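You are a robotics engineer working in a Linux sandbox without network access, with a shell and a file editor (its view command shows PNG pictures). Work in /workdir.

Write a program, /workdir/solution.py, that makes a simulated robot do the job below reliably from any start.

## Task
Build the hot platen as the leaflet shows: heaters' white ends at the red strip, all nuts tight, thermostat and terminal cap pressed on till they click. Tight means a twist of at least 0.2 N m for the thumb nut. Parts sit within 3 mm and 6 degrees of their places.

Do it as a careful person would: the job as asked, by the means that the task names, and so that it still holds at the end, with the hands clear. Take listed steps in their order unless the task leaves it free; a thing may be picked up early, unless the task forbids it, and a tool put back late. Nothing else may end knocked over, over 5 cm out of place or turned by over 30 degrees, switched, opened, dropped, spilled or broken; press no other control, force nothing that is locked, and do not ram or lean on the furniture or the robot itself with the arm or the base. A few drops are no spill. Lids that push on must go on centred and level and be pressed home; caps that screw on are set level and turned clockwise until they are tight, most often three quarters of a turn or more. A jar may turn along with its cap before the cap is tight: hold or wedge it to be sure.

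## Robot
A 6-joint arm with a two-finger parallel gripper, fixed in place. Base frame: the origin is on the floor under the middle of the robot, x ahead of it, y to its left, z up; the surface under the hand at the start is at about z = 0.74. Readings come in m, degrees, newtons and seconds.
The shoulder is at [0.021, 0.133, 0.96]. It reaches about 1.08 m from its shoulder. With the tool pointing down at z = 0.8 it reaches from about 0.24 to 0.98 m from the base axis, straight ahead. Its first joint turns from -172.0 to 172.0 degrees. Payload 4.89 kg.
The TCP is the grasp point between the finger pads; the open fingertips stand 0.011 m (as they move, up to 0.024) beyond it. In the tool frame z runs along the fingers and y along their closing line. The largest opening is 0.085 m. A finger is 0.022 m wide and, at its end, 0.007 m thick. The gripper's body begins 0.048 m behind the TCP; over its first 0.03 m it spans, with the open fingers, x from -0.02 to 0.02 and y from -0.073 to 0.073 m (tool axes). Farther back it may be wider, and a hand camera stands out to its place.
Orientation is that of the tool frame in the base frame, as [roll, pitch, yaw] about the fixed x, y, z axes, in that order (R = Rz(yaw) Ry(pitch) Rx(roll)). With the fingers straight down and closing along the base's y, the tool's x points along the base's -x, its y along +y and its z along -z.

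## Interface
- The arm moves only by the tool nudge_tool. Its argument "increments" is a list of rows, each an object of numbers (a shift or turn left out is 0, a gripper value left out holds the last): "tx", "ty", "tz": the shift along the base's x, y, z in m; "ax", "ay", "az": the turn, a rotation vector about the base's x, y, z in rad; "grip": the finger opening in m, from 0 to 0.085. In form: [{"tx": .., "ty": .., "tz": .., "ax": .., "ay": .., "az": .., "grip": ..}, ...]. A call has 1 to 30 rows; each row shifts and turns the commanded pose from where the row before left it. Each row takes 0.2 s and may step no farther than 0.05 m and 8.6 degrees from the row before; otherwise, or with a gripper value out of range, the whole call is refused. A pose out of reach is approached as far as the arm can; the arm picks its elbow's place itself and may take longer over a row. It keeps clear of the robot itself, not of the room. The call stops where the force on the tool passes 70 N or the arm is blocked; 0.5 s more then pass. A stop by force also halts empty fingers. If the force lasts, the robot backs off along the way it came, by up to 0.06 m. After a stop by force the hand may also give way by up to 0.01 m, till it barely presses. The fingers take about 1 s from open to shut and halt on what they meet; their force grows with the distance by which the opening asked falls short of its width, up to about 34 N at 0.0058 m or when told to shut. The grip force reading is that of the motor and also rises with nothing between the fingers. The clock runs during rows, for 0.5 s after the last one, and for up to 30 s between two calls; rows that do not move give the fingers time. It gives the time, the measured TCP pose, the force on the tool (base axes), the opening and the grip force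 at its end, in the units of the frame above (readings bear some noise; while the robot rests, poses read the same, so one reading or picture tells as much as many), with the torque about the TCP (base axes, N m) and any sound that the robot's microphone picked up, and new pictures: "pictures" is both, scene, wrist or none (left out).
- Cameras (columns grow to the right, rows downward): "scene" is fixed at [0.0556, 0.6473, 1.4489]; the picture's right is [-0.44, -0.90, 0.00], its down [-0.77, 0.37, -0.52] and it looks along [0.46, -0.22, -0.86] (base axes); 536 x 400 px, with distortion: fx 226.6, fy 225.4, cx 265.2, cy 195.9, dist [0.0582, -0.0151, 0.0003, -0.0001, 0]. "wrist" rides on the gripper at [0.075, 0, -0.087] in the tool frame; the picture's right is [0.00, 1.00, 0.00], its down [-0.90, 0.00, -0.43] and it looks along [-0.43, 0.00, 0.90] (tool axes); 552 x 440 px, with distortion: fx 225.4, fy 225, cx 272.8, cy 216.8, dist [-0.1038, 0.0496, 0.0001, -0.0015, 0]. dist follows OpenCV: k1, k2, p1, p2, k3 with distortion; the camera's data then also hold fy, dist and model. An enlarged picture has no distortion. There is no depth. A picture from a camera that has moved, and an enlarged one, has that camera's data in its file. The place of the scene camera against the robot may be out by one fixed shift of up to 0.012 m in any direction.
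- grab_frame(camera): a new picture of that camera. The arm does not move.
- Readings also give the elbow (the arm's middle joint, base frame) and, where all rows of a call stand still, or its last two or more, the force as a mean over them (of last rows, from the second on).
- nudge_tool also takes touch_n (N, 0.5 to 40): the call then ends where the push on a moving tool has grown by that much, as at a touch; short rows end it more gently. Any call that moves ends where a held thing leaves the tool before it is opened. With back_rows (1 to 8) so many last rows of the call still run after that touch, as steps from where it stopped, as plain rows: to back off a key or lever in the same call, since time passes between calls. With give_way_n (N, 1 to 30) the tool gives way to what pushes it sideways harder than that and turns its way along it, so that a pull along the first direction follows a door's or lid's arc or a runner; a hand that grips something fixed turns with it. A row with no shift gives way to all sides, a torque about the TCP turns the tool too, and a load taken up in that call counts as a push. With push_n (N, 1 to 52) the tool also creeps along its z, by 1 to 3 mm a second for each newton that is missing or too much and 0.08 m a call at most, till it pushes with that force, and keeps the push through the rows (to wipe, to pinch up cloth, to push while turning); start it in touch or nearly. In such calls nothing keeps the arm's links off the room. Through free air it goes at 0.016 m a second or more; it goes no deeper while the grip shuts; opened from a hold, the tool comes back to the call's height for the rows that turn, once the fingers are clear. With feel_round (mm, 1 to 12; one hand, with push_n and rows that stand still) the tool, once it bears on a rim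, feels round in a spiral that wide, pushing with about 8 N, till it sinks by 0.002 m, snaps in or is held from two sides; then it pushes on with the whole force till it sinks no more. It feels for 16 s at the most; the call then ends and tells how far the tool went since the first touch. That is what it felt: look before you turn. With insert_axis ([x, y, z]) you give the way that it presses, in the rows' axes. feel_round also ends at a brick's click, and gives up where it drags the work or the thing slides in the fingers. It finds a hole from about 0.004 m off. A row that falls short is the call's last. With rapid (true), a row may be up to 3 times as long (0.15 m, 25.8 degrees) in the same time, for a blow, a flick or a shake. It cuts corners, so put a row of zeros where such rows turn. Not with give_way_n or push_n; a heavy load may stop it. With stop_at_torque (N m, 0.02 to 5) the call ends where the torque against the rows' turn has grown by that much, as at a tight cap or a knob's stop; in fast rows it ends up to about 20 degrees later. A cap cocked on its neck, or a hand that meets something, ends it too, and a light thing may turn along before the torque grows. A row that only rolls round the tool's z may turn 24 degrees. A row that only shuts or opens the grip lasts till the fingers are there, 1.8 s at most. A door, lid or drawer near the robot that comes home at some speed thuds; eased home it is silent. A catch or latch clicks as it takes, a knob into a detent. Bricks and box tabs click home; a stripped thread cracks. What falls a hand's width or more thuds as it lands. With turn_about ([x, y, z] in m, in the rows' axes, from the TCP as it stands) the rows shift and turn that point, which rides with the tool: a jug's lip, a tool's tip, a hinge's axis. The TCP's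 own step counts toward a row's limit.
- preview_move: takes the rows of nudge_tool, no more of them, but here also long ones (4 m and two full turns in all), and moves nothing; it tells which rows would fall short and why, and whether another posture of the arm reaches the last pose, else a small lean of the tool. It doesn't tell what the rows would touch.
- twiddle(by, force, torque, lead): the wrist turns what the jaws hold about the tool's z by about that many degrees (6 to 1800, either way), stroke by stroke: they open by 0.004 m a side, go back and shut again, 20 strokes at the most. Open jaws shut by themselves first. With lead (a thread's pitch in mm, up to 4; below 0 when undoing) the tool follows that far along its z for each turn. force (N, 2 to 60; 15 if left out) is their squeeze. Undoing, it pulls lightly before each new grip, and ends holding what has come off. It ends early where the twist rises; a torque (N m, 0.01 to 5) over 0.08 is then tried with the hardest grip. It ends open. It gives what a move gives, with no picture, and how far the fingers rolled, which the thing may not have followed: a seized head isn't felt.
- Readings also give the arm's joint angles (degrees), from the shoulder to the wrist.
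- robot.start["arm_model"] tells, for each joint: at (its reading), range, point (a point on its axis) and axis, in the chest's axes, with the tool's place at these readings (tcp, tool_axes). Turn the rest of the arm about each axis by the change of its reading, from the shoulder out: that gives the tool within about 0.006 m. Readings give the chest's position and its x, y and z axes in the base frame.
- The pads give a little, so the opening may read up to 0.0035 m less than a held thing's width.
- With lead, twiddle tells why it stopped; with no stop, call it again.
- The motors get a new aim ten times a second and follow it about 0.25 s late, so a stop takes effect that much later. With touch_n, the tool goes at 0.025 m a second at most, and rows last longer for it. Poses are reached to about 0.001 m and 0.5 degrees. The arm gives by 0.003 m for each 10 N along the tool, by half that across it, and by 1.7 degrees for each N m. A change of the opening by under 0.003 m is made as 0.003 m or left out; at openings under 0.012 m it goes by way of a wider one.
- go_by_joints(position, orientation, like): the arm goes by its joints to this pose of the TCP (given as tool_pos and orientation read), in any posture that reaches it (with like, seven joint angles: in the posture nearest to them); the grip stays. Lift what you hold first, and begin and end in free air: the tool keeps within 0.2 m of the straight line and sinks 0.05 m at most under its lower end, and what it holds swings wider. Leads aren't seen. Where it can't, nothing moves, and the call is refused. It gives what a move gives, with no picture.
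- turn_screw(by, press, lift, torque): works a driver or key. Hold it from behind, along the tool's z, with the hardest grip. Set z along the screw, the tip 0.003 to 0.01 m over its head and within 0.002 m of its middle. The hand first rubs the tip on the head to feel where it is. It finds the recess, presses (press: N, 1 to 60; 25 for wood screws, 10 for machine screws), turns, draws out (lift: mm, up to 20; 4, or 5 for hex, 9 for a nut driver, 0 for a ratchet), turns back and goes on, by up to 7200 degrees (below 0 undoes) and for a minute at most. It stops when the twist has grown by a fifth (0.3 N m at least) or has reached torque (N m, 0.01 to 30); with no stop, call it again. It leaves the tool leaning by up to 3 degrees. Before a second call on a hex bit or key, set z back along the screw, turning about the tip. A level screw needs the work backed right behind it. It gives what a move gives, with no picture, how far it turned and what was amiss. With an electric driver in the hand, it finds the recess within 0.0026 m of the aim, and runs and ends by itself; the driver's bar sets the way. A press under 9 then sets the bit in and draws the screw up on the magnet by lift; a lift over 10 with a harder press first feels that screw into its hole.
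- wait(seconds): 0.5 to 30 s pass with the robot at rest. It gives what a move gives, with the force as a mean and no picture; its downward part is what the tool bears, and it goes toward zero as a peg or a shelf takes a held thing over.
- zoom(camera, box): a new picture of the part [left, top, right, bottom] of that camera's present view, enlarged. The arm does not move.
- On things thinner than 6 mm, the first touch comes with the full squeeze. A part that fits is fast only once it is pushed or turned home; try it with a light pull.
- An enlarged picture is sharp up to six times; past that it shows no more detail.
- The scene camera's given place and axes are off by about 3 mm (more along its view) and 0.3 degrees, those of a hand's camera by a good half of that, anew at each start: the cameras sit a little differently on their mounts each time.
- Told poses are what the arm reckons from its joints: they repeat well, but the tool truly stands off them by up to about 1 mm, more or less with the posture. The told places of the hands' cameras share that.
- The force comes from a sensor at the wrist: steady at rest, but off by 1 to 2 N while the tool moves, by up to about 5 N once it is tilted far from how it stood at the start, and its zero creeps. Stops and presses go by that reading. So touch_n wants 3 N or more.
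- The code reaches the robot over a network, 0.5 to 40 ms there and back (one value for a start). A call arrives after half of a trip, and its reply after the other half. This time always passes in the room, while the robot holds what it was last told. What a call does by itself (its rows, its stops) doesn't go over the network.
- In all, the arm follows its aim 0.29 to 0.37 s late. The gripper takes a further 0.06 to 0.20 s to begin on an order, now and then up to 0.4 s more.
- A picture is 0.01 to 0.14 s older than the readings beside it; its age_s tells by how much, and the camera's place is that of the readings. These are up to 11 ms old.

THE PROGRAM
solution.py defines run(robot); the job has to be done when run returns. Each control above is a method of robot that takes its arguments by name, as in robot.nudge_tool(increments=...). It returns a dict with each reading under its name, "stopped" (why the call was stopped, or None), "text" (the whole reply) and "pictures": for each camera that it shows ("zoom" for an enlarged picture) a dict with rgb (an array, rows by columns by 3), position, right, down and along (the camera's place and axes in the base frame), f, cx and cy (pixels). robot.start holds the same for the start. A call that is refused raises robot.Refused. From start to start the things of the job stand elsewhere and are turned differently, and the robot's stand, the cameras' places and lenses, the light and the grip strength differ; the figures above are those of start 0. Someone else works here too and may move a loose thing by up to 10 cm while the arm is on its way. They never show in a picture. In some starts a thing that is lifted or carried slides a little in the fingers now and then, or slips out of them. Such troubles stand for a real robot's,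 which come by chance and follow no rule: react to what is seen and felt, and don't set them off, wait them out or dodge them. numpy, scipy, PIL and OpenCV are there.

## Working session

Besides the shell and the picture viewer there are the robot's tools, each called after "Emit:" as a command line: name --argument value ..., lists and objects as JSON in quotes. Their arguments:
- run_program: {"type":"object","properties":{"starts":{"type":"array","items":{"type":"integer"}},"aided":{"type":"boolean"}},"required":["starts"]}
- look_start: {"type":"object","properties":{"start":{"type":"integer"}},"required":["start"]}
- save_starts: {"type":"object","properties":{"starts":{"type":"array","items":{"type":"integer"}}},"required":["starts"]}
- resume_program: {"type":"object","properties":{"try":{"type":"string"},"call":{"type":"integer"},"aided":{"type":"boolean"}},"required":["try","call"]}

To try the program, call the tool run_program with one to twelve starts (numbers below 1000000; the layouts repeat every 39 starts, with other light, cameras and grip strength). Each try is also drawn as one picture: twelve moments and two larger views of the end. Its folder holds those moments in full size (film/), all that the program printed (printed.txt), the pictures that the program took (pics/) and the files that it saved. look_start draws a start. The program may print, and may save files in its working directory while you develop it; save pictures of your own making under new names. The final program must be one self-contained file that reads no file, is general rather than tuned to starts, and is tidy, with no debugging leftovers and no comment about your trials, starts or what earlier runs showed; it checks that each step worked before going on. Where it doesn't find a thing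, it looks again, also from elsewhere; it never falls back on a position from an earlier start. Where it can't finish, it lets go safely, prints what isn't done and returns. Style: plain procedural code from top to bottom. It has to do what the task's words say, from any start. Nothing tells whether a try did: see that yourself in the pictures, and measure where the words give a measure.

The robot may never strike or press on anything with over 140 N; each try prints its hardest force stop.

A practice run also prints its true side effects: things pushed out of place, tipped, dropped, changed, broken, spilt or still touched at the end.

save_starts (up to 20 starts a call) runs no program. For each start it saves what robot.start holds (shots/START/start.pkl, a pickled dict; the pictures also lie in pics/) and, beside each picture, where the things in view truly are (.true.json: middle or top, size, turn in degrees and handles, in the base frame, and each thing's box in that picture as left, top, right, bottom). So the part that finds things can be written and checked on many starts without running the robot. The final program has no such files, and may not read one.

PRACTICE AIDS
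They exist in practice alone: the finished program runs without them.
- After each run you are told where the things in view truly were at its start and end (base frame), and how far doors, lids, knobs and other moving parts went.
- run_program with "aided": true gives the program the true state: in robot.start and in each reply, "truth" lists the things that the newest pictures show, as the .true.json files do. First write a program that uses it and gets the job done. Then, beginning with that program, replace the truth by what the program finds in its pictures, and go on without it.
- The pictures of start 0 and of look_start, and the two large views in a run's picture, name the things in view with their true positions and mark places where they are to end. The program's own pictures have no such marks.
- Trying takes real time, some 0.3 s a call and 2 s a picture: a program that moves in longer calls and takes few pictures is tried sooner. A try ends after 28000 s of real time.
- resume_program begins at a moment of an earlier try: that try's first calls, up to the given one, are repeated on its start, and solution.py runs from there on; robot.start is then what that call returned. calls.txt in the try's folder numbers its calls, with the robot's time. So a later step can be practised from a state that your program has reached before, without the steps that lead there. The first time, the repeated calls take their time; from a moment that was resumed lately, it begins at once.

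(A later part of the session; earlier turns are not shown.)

```bash
cd /workdir && sed -n 1,520p solution.py
```

```text
"""Builds the hot platen in the leaflet's order: heaters, thermostat, sensor, bars, blocks, spacers, cover, nuts, cap.

Each part is spotted by its colour and measured by fitting its outline to pictures from the wrist camera. It is gripped,
measured again in the hand, lowered into its seat by touch, pressed or tightened, and looked at in its seat. A part
that has been moved, has slipped or sits wrongly is sought and taken again.
"""
from itertools import product

import cv2
import numpy as np
from scipy import ndimage
from scipy.spatial import Delaunay
from scipy.spatial.transform import Rotation

MM = 0.001
TABLE = 0.74
UP = np.array([0.0, 0.0, 1.0])

# What the program has found out so far.
#   the robot:   robot, shoulder, hands (points on the hand, opened for each kind of part)
#   its camera:  lens, mount (its pose on the tool, as told), mount_error (what the pictures add to that)
#   readings:    tool, aim (the commanded pose), opening, lift (the upward force), clicked, load (points of a held part)
#   the table:   bearings (of its ends), table_tint, survey (the latest top views of it)
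#   the platen:  base (its pose), placed (kinds and seats that are done)
#   one step:    leads (places to look at), rejected (places that hold no part), failed (grasps that missed), setbacks
STATE = {}


# ---------------------------------------------------------------- poses (4 x 4 matrices)

def pose(position=(0, 0, 0), turn=None):
    matrix = np.eye(4)
    matrix[:3, 3] = position
    if turn is not None:
        matrix[:3, :3] = turn
    return matrix


def spin(axis, degrees):
    return Rotation.from_euler(axis, degrees, degrees=True).as_matrix()


def twist(six):
    """The pose of a shift (first three) and a rotation vector (last three)."""
    return pose(six[:3], cv2.Rodrigues(np.array(six[3:6], float))[0])


def inverse(matrix):
    return pose(-matrix[:3, :3].T @ matrix[:3, 3], matrix[:3, :3].T)


def carry(matrix, points):
    return np.asarray(points, float) @ matrix[:3, :3].T + matrix[:3, 3]


def shifted(matrix, shift):
    return pose(matrix[:3, 3] + shift, matrix[:3, :3])


def heading(vector):
    return np.degrees(np.arctan2(vector[1], vector[0]))


def towards(degrees):
    return np.array([np.cos(np.radians(degrees)), np.sin(np.radians(degrees)), 0])


def unit(vector):
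    return vector / np.linalg.norm(vector)


def angle_between(a, b):
    return np.degrees(np.arccos(np.clip(unit(a) @ unit(b), -1, 1)))


def apart(a, b):
    """The level distance between two points."""
    return np.linalg.norm((a - b)[:2])


def among(point, others):
    return any(apart(point, other) < 0.015 for other in others)


# ---------------------------------------------------------------- shapes of the parts (given in mm)

def ring(radius, z, x=0, y=0):
    turn = np.linspace(0, 2 * np.pi, 48, endpoint=False)
    return np.stack([x + radius * np.cos(turn), y + radius * np.sin(turn), np.full(48, z)], 1) * MM


def barrel(radius, low, high, fillet=0, x=0, y=0):
    """An upright cylinder whose top edge is rounded."""
    top = [ring(radius - fillet * (1 - np.cos(a)), high - fillet * (1 - np.sin(a)), x, y)
           for a in np.linspace(0, np.pi / 2, 4 if fillet else 1)]
    return np.vstack([ring(radius, low, x, y)] + top)


def cuboid(xs, ys, zs):
    return np.array([(x, y, z) for x in xs for y in ys for z in zs], float) * MM


def rod(start, end, fillet=1):
    """A length of a heater, along x."""
    return barrel(6.2, start, end, fillet) @ spin("y", 90).T


STANDING, LYING, UPSIDE_DOWN, TOPPLED = (0, 50), (50, 130), (130, 181), (50, 181)
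# Weights of red, green and blue by which the inside of a shape is higher than the outside.
BRIGHT, DARK, WARM, LEAFY = (0.7, 0.3, 0), (-0.5, -0.5, 0), (1, 0, -1), (0, 1, -1)
REDDER, GREENER, COOL = (1, -0.5, -0.5), (-0.5, 1, -0.5), (-1, 0.5, 0.5)
# Tints: the logs of red/green and blue/green, less those of the table.
RED, GREEN, TEAL, BRASS, YELLOW = (1.1, -0.17), (-0.5, -0.52), (-0.37, -0.07), (0.37, -0.82), (0.2, -1.1)
STEEL, WHITE, COPPER, PALE_GREEN, WOOD = (0.18, -0.15), (0.15, -0.11), (0.6, -0.6), (0.06, -0.39), (0.35, -0.46)


def shape(points, colour, tilts=(0, 181), beyond=(UP, -99), blur=0.1):
    """A convex outline that shows at these tilts of its part, and beyond a plane (normal, distance).

    Colour None takes any edge; blur is how much wider or narrower the outline may seem.
    """
    return {"points": points, "colour": colour, "tilts": tilts, "beyond": beyond, "blur": blur * MM}


def holed_slab(half_width, top, colour):
    holes = [shape(ring(3.9, top, x=x), tuple(-c for c in colour), STANDING) for x in (-72, 72)]
    return holes + [shape(cuboid((-80.8, 80.8), (-half_width, half_width), (top,)), colour, STANDING),
                    shape(cuboid((-80.8, 80.8), (half_width,), (0, top)), colour, LYING)]


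STUDS = [(-72, 52), (72, -52), (72, 52), (-72, -52)]
SOCKET, POST, TERMINAL = (0, -20), (0, 20), (0, 55)
STRIP = cuboid((-57.6, 57.6), (68.8, 73.8), (16, 23))
PLATE = [shape(cuboid((-84.5, 84.5), (-74.7, 74.7), (16,)), BRIGHT), shape(STRIP, REDDER),
         *(shape(barrel(3, 29, 78, 0.7, x, y), None, beyond=(UP, 32)) for x, y in STUDS)]

# A part's origin is the middle of its foot, with z up. The base's y points to the red strip, the cover's y to its
# terminal. A heater's origin is its middle, and its x points to the white end.
SHAPES = {
    "base": PLATE + [shape(barrel(7.4, 16, 28, 0, *SOCKET), WARM), shape(ring(3.3, 28, *SOCKET), DARK)],
    "heater": [shape(rod(47, 65), BRIGHT, beyond=((1, 0, 0), 47.5), blur=0.3),
               shape(rod(47, 47, 0), None, beyond=(UP, 2.5)), shape(rod(-64.7, 64.7, 0), STEEL, blur=0.5),
               shape(-rod(47, 65), None, beyond=((-1, 0, 0), 64), blur=0.5)],
    "thermostat": [shape(barrel(8, 7, 18.2, 1.8), REDDER, (0, LYING[1])),
                   shape(barrel(8, 7, 18.2, 1.8), REDDER, UPSIDE_DOWN, (UP, 8)),
                   shape(barrel(7.7, 0, 7), None, TOPPLED, (-UP, -6.5)), shape(ring(3.2, 0), DARK, UPSIDE_DOWN)],
    "sensor": [shape(barrel(6.5, 11, 29, 1.6), GREENER, STANDING),
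               shape(barrel(6.5, 11, 29, 1.6), GREEN, TOPPLED, blur=0.3),
               shape(-barrel(3, -11, 0, 2), STEEL, TOPPLED, (-UP, -10.5), blur=0.3)],
    "bar": holed_slab(8.9, 10, WARM),
    "block": holed_slab(18.9, 12, LEAFY),
    "spacer": [shape(ring(8, 14), BRIGHT, STANDING), shape(ring(3.5, 14), DARK, STANDING),
               shape(barrel(8, 0, 14), WARM)],
    "cover": [shape(cuboid((-89.8, 89.8), (-79.9, 79.9), (27,)), BRIGHT), shape(barrel(16.8, 27, 55, 1.9), COOL),
              shape(barrel(6.7, 32, 40, 0.8, *TERMINAL), WARM)] + [shape(ring(3.9, 27, x, y), DARK) for x, y in STUDS],
    "nut": [shape(barrel(12.7, 5, 15), WARM), shape(ring(3.3, 15), DARK, STANDING),
            shape(ring(3.3, 0), DARK, UPSIDE_DOWN), shape(barrel(7, 0, 5), WARM, LYING, (-UP, -4.5))],
    "cap": [shape(barrel(11.9, 0, 18, 2.7), DARK)],
}
HEATER_ENDS = [shape(rod(47, 65), BRIGHT, beyond=((1, 0, 0), 63.5)), SHAPES["heater"][1], SHAPES["heater"][3]]
HEATER_PLAIN = [shape(rod(x, x, 0), None, beyond=(UP, 2.5)) for x in (-55, 38)]
ROUND = ("thermostat", "sensor", "spacer", "nut", "cap")
SLABS = ("bar", "block")
LONG = ("heater", *SLABS)

# The patch by which a part is spotted: its tint, how far that may be off, its middle, its half length and width.
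PATCHES = {
    "base": (RED, 0.55, (0, 71.3, 20), (57, 3)),
    "heater": (STEEL, 0.12, (0, 0, 0), (63, 5)),
    "thermostat": (RED, 0.55, (0, 0, 13), (7, 7)),
    "sensor": (GREEN, 0.4, (0, 0, 20), (6, 6)),
    "bar": (COPPER, 0.17, (0, 0, 5), (79, 8)),
    "block": (PALE_GREEN, 0.15, (0, 0, 6), (79, 18)),
    "spacer": (WHITE, 0.11, (0, 0, 7), (7, 7)),
    "cover": (TEAL, 0.2, (0, 0, 43), (16, 16)),
    "nut": (BRASS, 0.25, (0, 0, 10), (11, 11)),
    "cap": (WHITE, 0.2, (0, 0, 9), (11, 11)),
}

# What bears out a part and tells its ends apart: at which tilts, spots on it, their tint, how far that may be off,
# and the share of the spots that show it.
MARKS = {
    "thermostat": [(STANDING, ring(4, 18), RED, 0.7, 1), (LYING, cuboid((-3, 3), (-3, 3), (2, 3, 4)), STEEL, 0.17, 1),
                   (LYING, cuboid((-3, 3), (-3, 3), (11, 13, 15)), RED, 0.6, 0.7),
                   (UPSIDE_DOWN, ring(8, 13), RED, 0.6, 0.1)],
    "sensor": [(STANDING, np.vstack([ring(radius, 29) for radius in (1, 2.5, 4)]), GREEN, 0.5, 1),
               (TOPPLED, cuboid((0,), (0,), range(2, 9)), STEEL, 0.17, 1)],
}

# Each part's width between the fingers and the height of its grip point.
GRIPS = {"heater": (12.3, 1), "thermostat": (15.8, 13), "sensor": (12.8, 22), "bar": (18, 7), "block": (38, 8),
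         "spacer": (15.6, 8), "cover": (34, 40), "nut": (25, 11), "cap": (23.8, 10)}

# The leaflet's steps in their order, with the seats on the base (x, y, z, turn).
SEATS = {
    "heater": [(x, 0, 22.2, 90) for x in (-17.6, 17.6, -46.8, 46.8)],
    "thermostat": [(*POST, 26, 0)],
    "sensor": [(*SOCKET, 17, 0)],
    "bar": [(0, y, 28.6, 0) for y in (52, -52)],
    "block": [(0, y, 38.8, 0) for y in (52, -52)],
    "spacer": [(x, y, 51, 0) for x, y in STUDS],
    "cover": [(0, 0, 41, 0)],
    "nut": [(x, y, 68, 0) for x, y in STUDS],
    "cap": [(*TERMINAL, 73, 0)],
}
# How far over its seat a part first meets what it goes on to, and below what height it has found its way.
ENTRIES = {"heater": (10, 4.5), "thermostat": (7, 4), "sensor": (11, 5), "bar": (50, 8), "block": (40, 8),
           "spacer": (28, 7), "cover": (13, 5), "nut": (11, 7.8), "cap": (9, 5)}
PEGS = {"spacer": shape(barrel(3, 0, 27, 0.7), None, beyond=(UP, 3)),
        "nut": shape(barrel(3, 0, 10, 0.7), None, beyond=(UP, 2)), "cap": shape(barrel(6.7, 0, 8, 0.8), WARM)}
CLICKING = ("thermostat", "cap")
NUT_TORQUE = 0.3

# What the hand has to keep clear of on the bare base.
BASE_SOLIDS = ([cuboid((-85, 85), (-75, 75), (16,)), ring(7.4, 28, *SOCKET), ring(8, 26, *POST), ring(3, 32, *POST)]
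               + [cuboid((-58, 58), (31 * side, 74 * side), (25,)) for side in (-1, 1)]
               + [ring(6, 79, x, y) for x, y in STUDS])


def width_of(kind):
    return GRIPS[kind][0] * MM


def points_of(kind):
    return np.vstack([s["points"] for s in SHAPES[kind]] + [[(0, 0, 0)]])


def patch_middle(kind):
    return np.array(PATCHES[kind][2]) * MM


def tilt_of(place):
    return angle_between(place[:3, 2], UP)


def finger_reach(opening):
    """How far the fingertips stand beyond the TCP."""
    return np.interp(opening, [0, 0.016, 0.03, 0.04, 0.05, 0.07, 0.085], [24.2, 24.4, 24, 22.9, 21.3, 16.5, 11.1]) * MM


def hand_pieces(opening):
    """Convex pieces that cover the fingers, their links and the gripper's body, in the tool frame."""
    half, tip = opening / 2 / MM, finger_reach(opening) / MM
    pieces = [cuboid((-20, 20), (-45, 45), (-75, -47))]
    for side in (np.array([1, 1, 1]), np.array([1, -1, 1])):
        pieces.append(cuboid((-11, 11), (half + 0.3, half + 7.5), (tip - 38, tip)) * side)
        pieces.append(np.vstack([cuboid((-8, 8), (half + 5, half + 12), (tip - 3,)),
                                 cuboid((-8, 8), (half + 5, half + 17), (tip - 15, tip - 40))]) * side)
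        pieces.append(np.vstack([cuboid((-19, 19), (half + 2, half + 21), (tip - 32,)),
                                 cuboid((-19, 19), (min(half + 2, 8), half + 44), (-47,))]) * side)
    return pieces


# ---------------------------------------------------------------- pictures and model fits

NARROW, WIDE = (1.5, 1, 0.7), (4, 2.5, 1.5, 0.7)


def best_of(fits):
    return max(fits, key=lambda fitted: fitted[1])


def told_pose(picture):
    axes = np.stack([picture["right"], picture["down"], picture["along"]], 1)
    return pose(picture["position"], Rotation.from_matrix(axes).as_matrix())


def make_view(picture):
    return {"told": told_pose(picture), "f": picture["f"], "centre": np.array([picture["cx"], picture["cy"]]),
            "image": picture["rgb"].astype(np.float32), "roof": np.zeros(picture["rgb"].shape[:2], np.float32)}


def make_wrist_view(picture, opening):
    """A view that also holds the tool's pose and knows where the hand is in the way."""
    view = make_view(picture)
    view["tool"] = view["told"] @ inverse(STATE["mount"])
    for piece in hand_pieces(opening):
        cv2.fillConvexPoly(view["roof"], cv2.convexHull(np.int32(project(view, carry(view["tool"], piece)))), np.inf)
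    return view


def camera_pose(view):
    return view["told"] @ twist(STATE["mount_error"])


def project(view, points, camera=None):
    local = carry(inverse(camera_pose(view) if camera is None else camera), points)
    return view["centre"] + view["f"] * local[..., :2] / np.maximum(local[..., 2:], 0.005)


def on_level(view, pixels, height):
    """Where the rays through these pixels meet the level plane at that height."""
    camera = camera_pose(view)
    flat = (np.asarray(pixels, float) - view["centre"]) / view["f"]
    rays = np.concatenate([flat, np.ones(flat.shape[:-1] + (1,))], -1) @ camera[:3, :3].T
    return camera[:3, 3] + rays * (height - camera[2, 3]) / np.minimum(rays[..., 2:], -0.05)


def pixels_per_metre(view, point):
    return view["f"] / max(carry(inverse(camera_pose(view)), point)[2], 0.02)


def sample(image, pixels):
    grid = np.asarray(pixels, np.float32).reshape(len(pixels), -1, 2)
    values = cv2.remap(image, grid, None, cv2.INTER_LINEAR, borderMode=cv2.BORDER_REPLICATE)
    return values.reshape(np.shape(pixels)[:-1] + image.shape[2:])


def in_sight(view, pixels, heights=TABLE):
    """Which pixels lie in the picture and show what is at these heights, with nothing known in front of it."""
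    height, width = view["roof"].shape
    u, v = np.round(pixels[..., 0]).astype(int), np.round(pixels[..., 1]).astype(int)
    inside = (u >= 1) & (u < width - 1) & (v >= 1) & (v < height - 1)
    return inside & (view["roof"][np.clip(v, 0, height - 1), np.clip(u, 0, width - 1)] < heights)


def hide_behind(view, solids):
    """The view with all that lies lower than these convex solids hidden where they show."""
    roof = view["roof"].copy()
    for solid in sorted(solids, key=lambda points: points[:, 2].max()):
        hull = cv2.convexHull(np.int32(project(view, solid) + 0.5))
        cv2.fillConvexPoly(roof, hull, solid[:, 2].max() - MM)
        cv2.polylines(roof, [hull], True, solid[:, 2].max() - MM, 3)
    return dict(view, roof=np.maximum(roof, view["roof"]))


def outline(view, place, points):
    """Evenly spread model points on the outline of a convex shape, with the outward normals in the picture."""
    flat = project(view, carry(place, points))
    order = cv2.convexHull(flat.astype(np.float32), returnPoints=False)[:, 0]
    order = np.append(order, order[0])
    steps = np.diff(flat[order], axis=0)
    lengths = np.maximum(np.linalg.norm(steps, axis=1), 1e-6)
    walked = np.append(0, np.cumsum(lengths))
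    count = int(np.clip(walked[-1] / 3, 24, 120))
    at = (np.arange(count) + 0.5) * walked[-1] / count
    side = np.searchsorted(walked, at) - 1
    share = ((at - walked[side]) / lengths[side])[:, None]
    found = points[order[side]] * (1 - share) + points[order[side + 1]] * share
    normals = steps[side][:, ::-1] * [1, -1] / lengths[side, None]
    return found, normals


def log_colours(image):
    """Logs of red/green, blue/green and green."""
    logs = np.log(image + 8)
    return np.stack([logs[..., 0] - logs[..., 1], logs[..., 2] - logs[..., 1], logs[..., 1]], -1)


def edge_strength(profiles, colour):
    """How much each step along these outward profiles looks like leaving a shape of that colour."""
    def slope(values):
        return ndimage.gaussian_filter1d(values, 1.2, axis=1, order=1, mode="nearest")

    if colour is None:
        return np.linalg.norm(slope(profiles), axis=2)
    if len(colour) == 3:
        return -slope(profiles) @ np.array(colour, float)
    unlike = np.linalg.norm(log_colours(profiles)[..., :2] - STATE["table_tint"] - colour, axis=2)
    return 60 * slope(np.minimum(unlike / np.linalg.norm(colour), 1.2)) + 0.2 * np.linalg.norm(slope(profiles), axis=2)


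def find_edges(view, place, piece, reach):
    """Looks across a shape's outline, reach metres either way, for the edge that the shape should make."""
    points, normals = outline(view, place, piece["points"])
    pixels = project(view, carry(place, points))
    heights = carry(place, points)[:, 2]
    seen = in_sight(view, pixels, heights) & (points @ piece["beyond"][0] > piece["beyond"][1] * MM)
    points, normals, pixels, heights = points[seen], normals[seen], pixels[seen], heights[seen]
    if not len(points):
        return None
    scale = pixels_per_metre(view, carry(place, points.mean(0)))
    half = max(reach * scale, 2.0)
    step = max(half / 8, 0.5)
    offsets = np.arange(-np.ceil(half / step) - 3, np.ceil(half / step) + 4) * step
    across = pixels[:, None] + offsets[None, :, None] * normals[:, None]
    along = normals[:, None, ::-1] * [1, -1]
    profile = sum(sample(view["image"], across + k * along) for k in (-1, 0, 1)) / 3
    strength = edge_strength(profile, piece["colour"]) * max(3.0, 3.0 / step)
    strength[~in_sight(view, across, heights[:, None])] = 0
    peak = (strength[:, 1:-1] >= strength[:, :-2]) & (strength[:, 1:-1] > strength[:, 2:])
    merit = np.where(peak, np.sqrt(np.maximum(strength[:, 1:-1], 0)), 0) * np.exp(-0.5 * (offsets[1:-1] / half) ** 2)
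    best = np.argmax(merit, axis=1) + 1
    rows = np.arange(len(best))
    left, mid, right = strength[rows, best - 1], strength[rows, best], strength[rows, best + 1]
    fine = np.clip(0.5 * (left - right) / np.minimum(left - 2 * mid + right, -1e-6), -1, 1)
    targets = pixels + (offsets[best] + fine * step)[:, None] * normals
    weights = np.where(merit[rows, best - 1] > 0, np.clip((mid - 3) / 10, 0, 1), 0)
    return {"view": view, "points": points, "normals": normals, "targets": targets, "weights": weights, "scale": scale,
            "blur": piece["blur"] * scale, "merit": merit[rows, best - 1]}


def edge_errors(edges, place, mount_error):
    """How far each found edge lies from the model's, in pixels."""
    cameras = {id(e["view"]): e["view"]["told"] @ twist(mount_error) for e in edges}
    return np.concatenate([
        np.sum((project(e["view"], carry(place, e["points"]), cameras[id(e["view"])]) - e["targets"]) * e["normals"], 1)
        for e in edges])


def fit(views, shapes, guess, freedom, reaches=(3, 1.5, 0.7, 0.5), with_mount=False):
    """Moves a model from a guessed pose onto the edges in the pictures.

    freedom gives the likely error of the guess in the model's axes (three shifts in mm, three turns in degrees),
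    reaches the width of each round's search in mm. with_mount also fits the camera's place on the tool.
    Returns the pose and the share of the outlines that the pictures bear out.
    """
    spread = np.maximum(np.r_[np.array(freedom[:3]) * MM, np.radians(freedom[3:])], 1e-7)
    state = np.zeros(6)
    if with_mount:
        spread = np.r_[spread, [3 * MM] * 3, np.radians([0.3] * 3)]
        state = np.r_[state, STATE["mount_error"]]
    shapes = [s for s in shapes if s["tilts"][0] <= tilt_of(guess) < s["tilts"][1]]
    score = 0.0
    for reach in reaches:
        place = guess @ twist(state)
        edges = [find_edges(view, place, piece, reach * MM) for view in views for piece in shapes]
        edges = [e for e in edges if e]
        if not edges:
            return guess, 0.0
        counts = [len(e["weights"]) for e in edges]
        weights = np.concatenate([e["weights"] for e in edges])
        scales = np.repeat([e["scale"] for e in edges], counts)
        blurs = np.repeat(np.diag([e["blur"] for e in edges]), counts, axis=0)
        slack = np.maximum(0.35 * reach * MM * scales, 0.6)

        def errors_at(x):
            return edge_errors(edges, guess @ twist(x), x[6:] if with_mount else STATE["mount_error"])

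        errors = errors_at(state)
        slopes = np.stack([(errors_at(state + 1e-5 * axis) - errors) / 1e-5 for axis in np.eye(len(state))], 1)
        slopes = np.hstack([slopes, blurs])
        unknowns, priors = np.r_[state, np.zeros(len(edges))], np.r_[spread, np.ones(len(edges))] ** -2
        for _ in range(4):
            trust = weights / (1 + (errors / slack) ** 2) ** 2 / (2 * slack) ** 2
            normal = slopes.T @ (slopes * trust[:, None]) + np.diag(priors)
            unknowns = unknowns - np.linalg.solve(normal, slopes.T @ (trust * errors) + unknowns * priors)
            state = unknowns[:len(spread)]
            errors = errors_at(state) + blurs @ unknowns[len(spread):]
        if with_mount:
            STATE["mount_error"] = state[6:].copy()
        score = np.sum(weights * (np.abs(errors) < np.maximum(0.4 * MM * scales, 0.9))) / max(len(weights), 30)
    return guess @ twist(state), score


# ---------------------------------------------------------------- spotting parts

CELL = 0.002


def bluest_colour(view):
    colours = log_colours(cv2.blur(view["image"], (5, 5)))[view["roof"] == 0]
    blue = colours[:, 1] - colours[:, 0]
    return np.median(colours[(blue > np.percentile(blue, 75)) & (colours[:, 2] > np.log(60))], axis=0)


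def top_view(view, point, half=0.2, level=0.008):
    """The picture laid on a plane that high over the table round a point, in colours against the table's."""
    steps = np.arange(-half, half, CELL)
    spots = np.stack(np.meshgrid(point[0] + steps, point[1] + steps, [TABLE + level]), -1)[:, :, 0]
    pixels = project(view, spots)
    smooth = cv2.GaussianBlur(view["image"], (0, 0), 0.4 * CELL * pixels_per_metre(view, point))
    colours = log_colours(sample(smooth, pixels))
    tint = colours[..., :2] - STATE["table_tint"]
    seen = in_sight(view, pixels)
    bare = seen & (np.linalg.norm(tint, axis=2) < 0.09)
    shade = colours[..., 2] - np.median(colours[..., 2][bare if bare.sum() > 200 else ...])
    return {"view": view, "middle": point, "spots": spots, "tint": tint, "shade": shade, "seen": seen,
            "bare": bare & (shade > -0.6)}


def likeness(tints, tint, tolerance):
    return np.clip(2.5 - 2 * np.linalg.norm(tints - tint, axis=-1) / tolerance, 0, 1)


def stencil(half_length, half_width, angle, gap, band):
    """An even weight over the cells that lie between gap and gap + band outside a patch (mm, degrees)."""
    size = int((half_length + half_width / 3 + gap + band) * MM / CELL) + 1
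    x, y = np.meshgrid(*[np.arange(-size, size + 1) * CELL / MM] * 2)
    along, across = np.abs(np.tensordot(spin("z", -angle)[:2, :2], [x, y], 1))
    outside = np.maximum(along - half_length, across - half_width)
    if half_length == half_width:
        outside = np.hypot(x, y) - half_width
    cells = ((outside > gap) & (outside <= gap + band)).astype(np.float32)
    return cells / cells.sum()


def colour_match(top, kind):
    """How well each cell of a top view has a part's colour, and how much of that is owed to the platen."""
    matching = likeness(top["tint"], *PATCHES[kind][:2]) * top["seen"]
    known = np.zeros_like(top["seen"])
    if kind == "cap":
        matching *= np.clip(-4 * top["shade"] - 1.6, 0, 1)
    if kind == "spacer":
        matching *= np.clip(4 * top["shade"] + 3.2, 0, 1)
    if kind == "heater":
        # On the plate, steel shows only by being darker.
        plate = covered_by(top, carry(STATE["base"], points_of("base"))) & (matching > 0)
        if plate.any():
            matching[plate] *= np.clip(6 * (np.percentile(top["shade"][plate], 80) - top["shade"][plate]) - 1, 0, 1)
    if kind == "thermostat":
        known = covered_by(top, carry(STATE["base"], STRIP), 1)
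    for other, seat in STATE["placed"]:
        if other == kind and kind in LONG:
            known |= covered_by(top, carry(seat_pose(seat), points_of(kind)), 0)
    return np.float32(matching), np.float32(matching * known)


def bore_on_plate(top):
    """A pale part that stands on the plate shows only by its dark bore. Returns it as a list of patches."""
    plate = covered_by(top, carry(STATE["base"], cuboid((-85, 85), (-75, 75), (30,))), 0)
    for x, y in STUDS:
        plate &= ~covered_by(top, carry(STATE["base"], barrel(3, 30, 78, 0, x, y)))
    depth = cv2.erode(top["shade"], np.uint8(stencil(5, 5, 0, 0, 1.2) > 0)) - top["shade"]
    depth *= plate * likeness(cv2.blur(top["tint"], (5, 5)), WHITE, 0.15)
    return [(0.4, top["spots"].reshape(-1, 3)[np.argmax(depth)], 0)] if depth.max() > 0.6 else []


def patches(top, kind):
    """Places in a top view whose colour and size are a part's, the best first: (strength, spot, heading)."""
```

```bash
cd /workdir && sed -n 520,980p solution.py
```

```text
    """Places in a top view whose colour and size are a part's, the best first: (strength, spot, heading)."""
    size = PATCHES[kind][3]
    matching, known = colour_match(top, kind)
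    angles = [0] if size[0] == size[1] else np.arange(0, 180, 4)
    answers = []
    for angle in angles:
        inside, around = (cv2.filter2D(cells, -1, stencil(*size, angle, *band), borderType=cv2.BORDER_CONSTANT)
                          for cells, band in ((matching - 0.7 * known, (-20, 20)), (matching - known, (5, 7))))
        answers.append(inside - 1.5 * around)
    best, turns = np.max(answers, axis=0), np.argmax(answers, axis=0)
    found = []
    while best.max() > 0.3 and len(found) < 6:
        cell = np.unravel_index(np.argmax(best), best.shape)
        spot, angle = top["spots"][cell], angles[turns[cell]]
        local = np.abs((top["spots"] - spot) @ spin("z", angle)) / MM
        near = (local[..., 0] < 1.3 * size[0] + 4) & (local[..., 1] < size[1] + 6)
        if len(angles) == 1:
            spot = np.average(top["spots"][near], axis=0, weights=(matching - 0.9 * known)[near])
        found.append((best[cell], spot, angle))
        best[near] = 0
    if kind == "thermostat":
        # Upside down it shows nothing but its steel foot, and looks like a spacer.
        found += [(strength / 3, spot, 0) for strength, spot, _ in patches(top, "spacer") if not over_platen(spot, 0)]
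    return found + (bore_on_plate(top) if kind in ("thermostat", "spacer") else [])


def bare_share(top, spot, kind):
    """How much of a spot's surroundings is bare table; next to none round a drawing on the leaflet."""
    distance = np.linalg.norm(top["spots"] - spot, axis=2)
    inner, outer = (0.02, 0.04) if kind in ROUND else (0.04, 0.13)
    around = (distance > inner) & (distance < outer) & top["seen"]
    return np.sum(top["bare"] & around) / max(around.sum(), 1)


def cover_heading(view, knob):
    """The heading of the cover's x, told by its brass terminal and the yellow sign opposite."""
    smooth = cv2.blur(view["image"], (3, 3))
    support = 0
    for tint, radii, depth in ((BRASS, (49, 55, 61), -6), (YELLOW, (-42, -50, -58), -16)):
        pixels = project(view, np.stack([ring(radius, depth) for radius in radii]) + knob)
        tints = log_colours(sample(smooth, pixels))[..., :2] - STATE["table_tint"]
        support += np.sum(likeness(tints, tint, 0.22) * in_sight(view, pixels), axis=0)
    return heading(ring(1, 0)[np.argmax(ndimage.gaussian_filter1d(support, 1, mode="wrap"))]) - 90


def covered_by(top, points, margin=2):
    """The cells of a top view in which the solid with these corner points shows."""
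    cells = np.zeros(top["seen"].shape, np.uint8)
    corner = top["spots"][0, 0]
    shadow = on_level(top["view"], project(top["view"], points), corner[2])
    cv2.fillConvexPoly(cells, cv2.convexHull(np.int32((shadow - corner)[:, :2] / CELL + 0.5)), 1)
    return top["seen"] & (cv2.dilate(cells, None, iterations=margin) > 0)


def lowest(kind, place):
    return carry(place, points_of(kind))[:, 2].min() - TABLE


def white_end(views, place):
    """How much brighter a heater is at the end that should be white than anywhere along the rest of it."""
    lengths = np.arange(-60, 62, 3)
    spots = np.stack([cuboid((x,), range(-4, 5, 2), (2,)) for x in lengths])
    steps = []
    for view in views:
        pixels = project(view, carry(place, spots))
        levels = log_colours(sample(view["image"], pixels))[..., 2].mean(1)
        white, steel = (levels[in_sight(view, pixels).all(1) & part] for part in (lengths > 50, lengths < 43))
        if len(white) > 1 and len(steel) > 8:
            steps.append(np.median(white) - np.percentile(steel, 90))
    return np.clip(np.mean(steps or [0.25]), -0.3, 0.45)


def fit_part(views, kind, guess, freedom, reaches):
    """Fits a part. A heater's score also counts how much sharper the edges across it are at its ends than between."""
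    def sharpness(shapes, reach):
        edges = [find_edges(view, place, across, reach * MM) for view in views for across in shapes]
        return np.mean([np.log(e["merit"].mean() + 1) for e in edges if e] or [1])

    place, score = fit(views, SHAPES[kind], guess, freedom, reaches)
    if kind == "heater":
        score += 0.5 * sharpness(HEATER_ENDS, 1) - 0.35 * sharpness(HEATER_PLAIN, 5) - 0.58
    return place, score


def fit_ends(views, kind, place, guess, play=1):
    """Mends a fit of a heater that has caught its long sides but not its ends. Returns the pose and its score."""
    first = fit_part(views, kind, place, np.zeros(6), (0.7,))
    if kind != "heater":
        return first
    other = best_of(fit_part(views, kind, guess @ pose([shift * MM, 0, 0]), (3, 1, play, 0, play, 1), WIDE)
                    for shift in (-15, -10, -5, 5, 10, 15))
    differs = abs((inverse(place) @ other[0])[0, 3]) > 3 * MM
    return other if differs and other[1] > first[1] + 0.08 else first


def fit_height(views, place):
    """Mends a fit of a heater that has caught a shadow or a neighbour in one view, and so is too low or too high."""
    return best_of(fit_part(views, "heater", shifted(place, height * MM * UP), (3, 1, 3, 0, 3, 1), WIDE)
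                   for height in (0, -5, 5, 10))[0]


def open_end(views, place):
    """How much darker than its rim a cap is inside the end that should be open, or not so at the other end."""
    steps = []
    for view, (z, outward) in product(views, ((0, -1), (18, 1))):
        if outward * unit(carry(inverse(place), camera_pose(view)[:3, 3]))[2] > 0.3:
            rim, bore = (np.median(sample(view["image"], project(view, carry(place, ring(r, z))))) for r in (9, 5.5))
            steps.append(outward * (0.2 - np.log((rim + 4) / (bore + 4))))
    return np.clip(np.mean(steps or [0]), -0.3, 0)


def marks_score(views, kind, place):
    """About zero if a part is that way round, and about -0.3 if the marks on its ends do not show."""
    if kind == "heater":
        return white_end(views, place) - 0.3
    if kind == "cap":
        return open_end(views, place)
    score = 0
    for tilts, spots, tint, tolerance, share in MARKS.get(kind, ()):
        if not tilts[0] <= tilt_of(place) < tilts[1]:
            continue
        shown = [(view, project(view, carry(place, spots))) for view in views]
        colours = np.vstack([sample(view["image"], pixels)[in_sight(view, pixels)] for view, pixels in shown])
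        if not len(colours):
            return -0.1
        tints = log_colours(colours)[:, :2] - STATE["table_tint"]
        uneven = 1 - np.mean(likeness(tints, np.median(tints, axis=0), 0.25)) if tilts == STANDING else 0
        score += min(0.3 * (np.mean(likeness(tints, tint, tolerance)) / share - 1) - uneven, 0)
    return max(score, -0.3)


def resting_turns(kind, angle):
    """The ways in which a part can rest when its patch has that heading, the usual ones first."""
    turns = [spin("z", angle)]
    if kind in ("base", "heater"):
        turns += [spin("z", angle + more) for more in (180, -2.5, 2.5, 177.5, 182.5)]
    if kind in LONG:
        turns += [turn @ spin("y", slope) for turn in turns[:2] for slope in (-8, 8, -18, 18)]
    if kind in SLABS:
        turns.append(spin("xz", [90, angle]))
    if kind == "cover":
        turns += [spin("zyz", [angle - way, slope, way]) for slope in (15, 30) for way in range(0, 360, 45)]
    if kind in ROUND:
        turns += [spin("yz", [90, lie]) for lie in range(0, 180 if kind == "spacer" else 360, 20)]
        turns += [spin("x", 180)] * (kind != "spacer")
    return turns


def identify(views, kind, middle, angle):
    """Tries the ways in which a part can rest with its patch at middle. Returns the best pose and its score."""
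    def attempt(guess):
        tilt = tilt_of(guess)
        if kind in ROUND:
            freedom = (4, 4, 4, 15, 6, 0) if LYING[0] < tilt < LYING[1] else (4, 4, 4, 1, 1, 0)
        elif kind == "cover" and tilt > 2:
            freedom = (8, 8, 8, 8, 8, 6)
        else:
            freedom = (4, 4, 4, 6 if tilt > 2 and kind != "heater" else 1, 6 if tilt > 2 or kind == "heater" else 1, 4)
        reaches = {"cover": (12, 8, 5), "base": (9, 6), "block": (9, 6), "bar": (7, 5)}.get(kind, ())
        place, score = fit(views, SHAPES[kind], guess, freedom, reaches + WIDE)
        sunk = -lowest(kind, place) / MM if len(views) > 1 else 0
        return place, 0.0 if sunk > 4 else score + marks_score(views, kind, place) - 0.05 * max(sunk - 1.5, 0)

    def merit(result):
        return result[1] - 0.1 * (tilt_of(result[0]) > STANDING[1]) - 0.05 * (tilt_of(result[0]) > 4)

    turns = resting_turns(kind, cover_heading(views[0], middle) if kind == "cover" else angle)
    # A heater's white end is no part of its patch on the bright plate.
    centres = [patch_middle(kind)] + [np.array([-0.009, 0, 0])] * (kind == "heater" and bool(over_platen(middle)))
    results, ray = [], camera_pose(views[0])[:3, 3] - middle
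    for centre, turn in product(centres, turns):
        guess = pose(middle - turn @ centre, turn)
        results.append(attempt(shifted(guess, max(-lowest(kind, guess) - 2 * MM, 0) * ray / ray[2])))
        if len(results) == 1 + (kind in ("base", "heater")) and max(map(merit, results)) > 0.8:
            return max(results, key=merit)
    results += [attempt(place) for place, _ in sorted(results, key=merit)[-3:]]
    return max(results, key=merit)


# ---------------------------------------------------------------- the arm and the hand's camera

def take_in(reply):
    """Keeps the readings of a reply and hands it on."""
    STATE["tool"] = pose(reply["tool_pos"], spin("xyz", reply["orientation"]))
    STATE["opening"], STATE["lift"] = reply["gripper_width"], reply["force"][2]
    STATE["clicked"] |= any(sound in str(reply.get("heard")) for sound in ("snap", "click"))
    return reply


def call(name, **arguments):
    """Runs a control that ends where it likes. Returns why it stopped."""
    reply = take_in(getattr(STATE["robot"], name)(**arguments))
    STATE["aim"] = STATE["tool"]
    return reply["stopped"] or ""


def radius_of(point):
    return np.linalg.norm((point - STATE["shoulder"])[:2])


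def bearing_of(point):
    return heading(point - STATE["shoulder"])


def wrist_for(position, down):
    """For a TCP and its z: the way from the first wrist joint to the second, that joint's height, the spare reach."""
    wrist = position - 0.242 * down - STATE["shoulder"]
    plane = spin("z", heading(wrist) - np.degrees(np.arcsin(min(0.1333 / np.linalg.norm(wrist[:2]), 1))))
    outward = unit(np.cross(down, plane[:, 1]))
    first = wrist - 0.0997 * outward
    return outward, first[2] + STATE["shoulder"][2], 0.817 - np.linalg.norm((first @ plane)[[0, 2]])


def last_joint(tool):
    outward = wrist_for(tool[:3, 3], tool[:3, 2])[0]
    return np.degrees(np.arctan2(np.cross(tool[:3, 0], outward) @ tool[:3, 2], -outward @ tool[:3, 0]))


def with_last_joint(position, down, degrees):
    outward = wrist_for(position, down)[0]
    x = np.sin(np.radians(degrees)) * np.cross(outward, down) - np.cos(np.radians(degrees)) * outward
    return pose(position, np.stack([x, np.cross(down, x), down], 1))


def within_reach(tool):
    _, height, spare = wrist_for(tool[:3, 3], tool[:3, 2])
    return spare > 0.009 and height > TABLE + 0.11 and abs(last_joint(tool)) < 166


def drawn_in(tool):
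    """The pose itself, or drawn towards the robot till the arm reaches it."""
    while wrist_for(tool[:3, 3], tool[:3, 2])[2] < 0.004 and radius_of(tool[:3, 3]) > 0.5:
        tool = shifted(tool, -0.003 * towards(bearing_of(tool[:3, 3])))
    return tool


def route(start, end):
    """The goals that lead to end without winding the last joint past its stop."""
    first, last = last_joint(start), last_joint(end)
    count = int(abs(last - first) // 60) + 1
    between = [(start * (1 - share) + end * share, first + (last - first) * share)
               for share in np.arange(1, count) / count]
    return [drawn_in(with_last_joint(mix[:3, 3], unit(mix[:3, 2]), joint)) for mix, joint in between] + [end]


def difference(start, end):
    """The shift and the turn, in the base's axes, that lead from one pose to another."""
    return np.r_[end[:3, 3] - start[:3, 3], Rotation.from_matrix(end[:3, :3] @ start[:3, :3].T).as_rotvec()]


def alike(a, b, distance, degrees):
    change = np.abs(difference(a, b))
    return change[:3].max() < distance and np.degrees(change[3:].max()) < degrees


def changed(tool, change):
    return pose(tool[:3, 3] + change[:3], twist(change)[:3, :3] @ tool[:3, :3])


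def rows_between(start, end, step):
    change = difference(start, end)
    count = int(max(np.linalg.norm(change[:3]) / step, np.degrees(np.linalg.norm(change[3:])) / 8.4)) + 1
    return [dict(zip(("tx", "ty", "tz", "ax", "ay", "az"), map(float, change / count))) for _ in range(count)]


def move(*goals, step=0.045, grip=None, **options):
    """Goes through the goals in straight lines. Returns why it stopped early, or an empty text."""
    rows, start = [], STATE["aim"]
    for goal in goals:
        for end in route(start, goal):
            rows += rows_between(start, end, step)
            start = end
    if grip is not None:
        rows[min(3, len(rows) - 1)]["grip"] = float(grip)
    rows += [{}] * (0 if options else 2)
    for first in range(0, len(rows), 30):
        stopped = call("nudge_tool", increments=rows[first:first + 30], **options)
        if stopped:
            return stopped
    miss = difference(goals[-1], STATE["tool"])
    if np.linalg.norm(miss[:3]) > 4 * MM:
        return "fell short"
    STATE["aim"] = changed(goals[-1], 0.3 * miss)
    return ""


def rise(height, **options):
    return move(drawn_in(shifted(STATE["aim"], height * UP)), step=0.02, **options)


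def travel(goal, grip=None):
    """Goes to a goal by a height at which the hand and what it holds clear the platen, and warily down from there."""
    ends = STATE["aim"], goal
    hanging = np.vstack([STATE["load"], cuboid((-11, 11), (-50, 50), (25,))])
    height = TABLE + (0.092 if free_seats("cover") else 0.108) - min(np.min(hanging @ end[2, :3]) for end in ends)
    goals = [drawn_in(shifted(end, max(height - end[2, 3], 0) * UP)) for end in ends]
    if goal[2, 3] > height - 0.008:
        return move(*goals, drawn_in(goal), grip=grip)
    return move(*goals, grip=grip) or move(drawn_in(goal), step=0.005, touch_n=12) or move(drawn_in(goal))


def settle(goal, points):
    """Corrects the arm's small misses till these points of the tool stand where the goal wants them."""
    for _ in range(4):
        if np.abs(carry(goal, points) - carry(STATE["tool"], points))[:, :2].max() < 0.3 * MM:
            return
        aim = changed(STATE["aim"], 0.6 * difference(STATE["tool"], goal))
        if move(shifted(aim, 0.003 * UP), aim):
            return


def push(newtons, **options):
    """Pushes straight down with that force, and eases off again."""
    resting = STATE["lift"]
    call("nudge_tool", increments=[{}] * (3 if newtons < 10 else 6), push_n=newtons, insert_axis=[0, 0, -1], **options)
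    for _ in range(4):
        if STATE["lift"] - resting < 2.5:
            return
        call("nudge_tool", increments=[{"tz": 0.4 * MM * (STATE["lift"] - resting)}])


def set_grip(opening):
    """Opens or shuts the fingers. A stop by force cancels the order, so then it is given again."""
    for _ in range(3):
        if not take_in(STATE["robot"].nudge_tool(increments=[{"grip": float(opening)}]))["stopped"]:
            return
        STATE["aim"] = STATE["tool"]


def tool_turn(yaw, lean=0):
    """Fingers down with the camera looking towards yaw; lean tips the fingers that way."""
    return spin("yz", [-lean, yaw]) @ np.diag([-1.0, 1.0, -1.0])


def lens_pixels(points):
    """Where points show in the wrist camera's whole picture."""
    lens = STATE["lens"]
    local = carry(inverse(STATE["tool"] @ STATE["mount"] @ twist(STATE["mount_error"])), points)
    flat = np.clip(local[:, :2] / np.maximum(local[:, 2:], 0.005), -1.5, 1.5)
    squared = np.sum(flat ** 2, 1, keepdims=True)
    bent = flat * (1 + lens["dist"][0] * squared + lens["dist"][1] * squared ** 2)
    return bent * lens["f"] + [lens["cx"], lens["cy"]]


def look(points, margin):
    """A picture by the wrist camera, enlarged to these points and a margin round them."""
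    size = np.array(STATE["lens"]["rgb"].shape[1::-1], float)
    corners = (np.reshape(points, (-1, 1, 3)) + cuboid(*[(-1, 1)] * 3) / MM * margin).reshape(-1, 3)
    pixels = np.clip(lens_pixels(corners), 0, size)
    span = size * np.clip(np.max(np.ptp(pixels, axis=0) / size), 1 / 6, 1)
    low = np.clip((pixels.min(0) + pixels.max(0) - span) / 2, 0, size - span)
    reply = STATE["robot"].zoom(camera="wrist", box=[int(round(edge)) for edge in (*low, *(low + span))])
    view = make_wrist_view(reply["pictures"]["zoom"], STATE["opening"])
    STATE["tool"] = view["tool"]
    return view


# ---------------------------------------------------------------- looking for the base and the parts

def table_bearings(picture):
    """The bearings between which the fixed camera sees the blue table within reach."""
    view = make_view(picture)
    colours = log_colours(cv2.GaussianBlur(view["image"], (0, 0), 1.5))
    spots = on_level(view, np.stack(np.meshgrid(*map(np.arange, colours.shape[1::-1])), -1), TABLE) - STATE["shoulder"]
    radius = np.hypot(spots[..., 0], spots[..., 1])
    blue = colours[..., 1] - colours[..., 0]
    table = ndimage.binary_opening((radius > 0.5) & (radius < 1.1) & (blue > np.median(blue) + 0.15))
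    if not table.any():
        return bearing_of(STATE["tool"][:3, 3]) + np.array([-50, 50])
    labels = ndimage.label(table)[0]
    sizes = np.bincount(labels.ravel(), table.ravel())
    tint = np.median(colours[labels == np.argmax(sizes)], axis=0)[:2]
    table &= (sizes[labels] > 0.15 * sizes.max()) & (np.linalg.norm(colours[..., :2] - tint, axis=2) < 0.07)
    return np.percentile(heading(spots[table].T), [1, 99])


def stand_over(point, height=0.31, aside=0, across=None):
    """Puts the camera that high over a point, short of the leaflet, and aside (across that heading, if given)."""
    bearing = bearing_of(point)
    yaw = bearing + (90 if last_joint(STATE["tool"]) < 0 else -90)
    to_platen = STATE["base"][:3, 3] - point if aside and not free_seats("cover") else UP
    if 0.08 < np.linalg.norm(to_platen) < 0.135 and towards(yaw) @ to_platen < -0.02:
        yaw += 180
    way = towards(yaw if across is None else across + 90)
    way *= -np.sign(way @ (towards(yaw) + towards(bearing)))
    eye = STATE["shoulder"] + min(radius_of(point), 0.78) * towards(bearing) + aside * way
    eye[2] = TABLE + height
    tip = np.clip(np.degrees(np.arctan2(radius_of(point) - radius_of(eye), height)) - 25, 0, 35)
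    turn = spin("zyz", [-bearing, -tip, bearing]) @ tool_turn(yaw, -10)
    travel(pose(eye - turn @ STATE["mount"][:3, 3], turn), grip=None if len(STATE["load"]) else 0.085)


def overview(point):
    stand_over(point)
    return look(carry(pose(point, spin("z", bearing_of(point))), cuboid((-190, 190), (-160, 160), (0,))), 0)


def survey(radii, spare):
    """Takes pictures of the whole table, along arcs of these radii that end spare degrees beyond its ends."""
    low, high = STATE["bearings"] + [-spare, spare]
    bearings = np.linspace(low, high, int((high - low) / 14) + 2)
    points, views = [], []
    for radius in radii:
        if abs(bearing_of(STATE["tool"][:3, 3]) - bearings[0]) > abs(high - low) / 2:
            bearings = bearings[::-1]
        for bearing in bearings:
            points.append(STATE["shoulder"] * [1, 1, 0] + radius * towards(bearing) + TABLE * UP)
            views.append(overview(points[-1]))
    STATE.setdefault("table_tint", np.median([bluest_colour(view)[:2] for view in views], axis=0))
    STATE["survey"] = [top_view(view, point, 0.26) for view, point in zip(views, points)]


def on_base(seat):
    return pose(np.array(seat[:3]) * MM, spin("z", seat[3]))


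def seat_pose(seat):
    return STATE["base"] @ on_base(seat)


def free_seats(kind):
    return [seat for seat in SEATS[kind] if (kind, seat) not in STATE["placed"]]


def over_platen(points, margin=0.01):
    local = np.abs(carry(inverse(STATE["base"]), points)) - margin
    return (local[..., 0] < 0.085) & (local[..., 1] < 0.075)


def patch_point(top, spot, kind):
    """Follows the ray to a patch in a top view till it meets the platen or the table."""
    view = top["view"]
    pixel = project(view, spot)
    lift = max(patch_middle(kind)[2], 0.012)
    if kind != "base":
        ground = ground_round(spot)
        for height in np.arange(0.1, 0, -0.002):
            point = on_level(view, pixel, TABLE + height + (lift if kind == "cover" else 0.008))
            if heights_at(ground, point[None])[0, 0] >= height:
                return point
    return on_level(view, pixel, TABLE + lift)


def built_in(kind, top, spot):
    """Whether a patch belongs to the base or to a part that is already in its seat."""
    if kind == "base":
        return False
    own = [carry(seat_pose(seat), patch_middle(other)) for other, seat in STATE["placed"] if other == kind]
    if kind == "nut":
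        own.append(carry(STATE["base"], np.array((*TERMINAL, 77)) * MM))
    view = top["view"]
    return any(apart(on_level(view, project(view, spot), point[2]), point) < 0.01 for point in own)


def in_a_seat(kind, place):
    """Whether a measured pose is that of a part which has been placed already."""
    offsets = [inverse(seat_pose(seat)) @ place for other, seat in STATE["placed"] if other == kind]
    return any(np.all(np.abs(offset[:3, 3]) < [0.03 if kind in LONG else 0.005, 0.004, 0.005])
               and (kind in ROUND or abs(offset[1, 0]) < 0.05) for offset in offsets)
```

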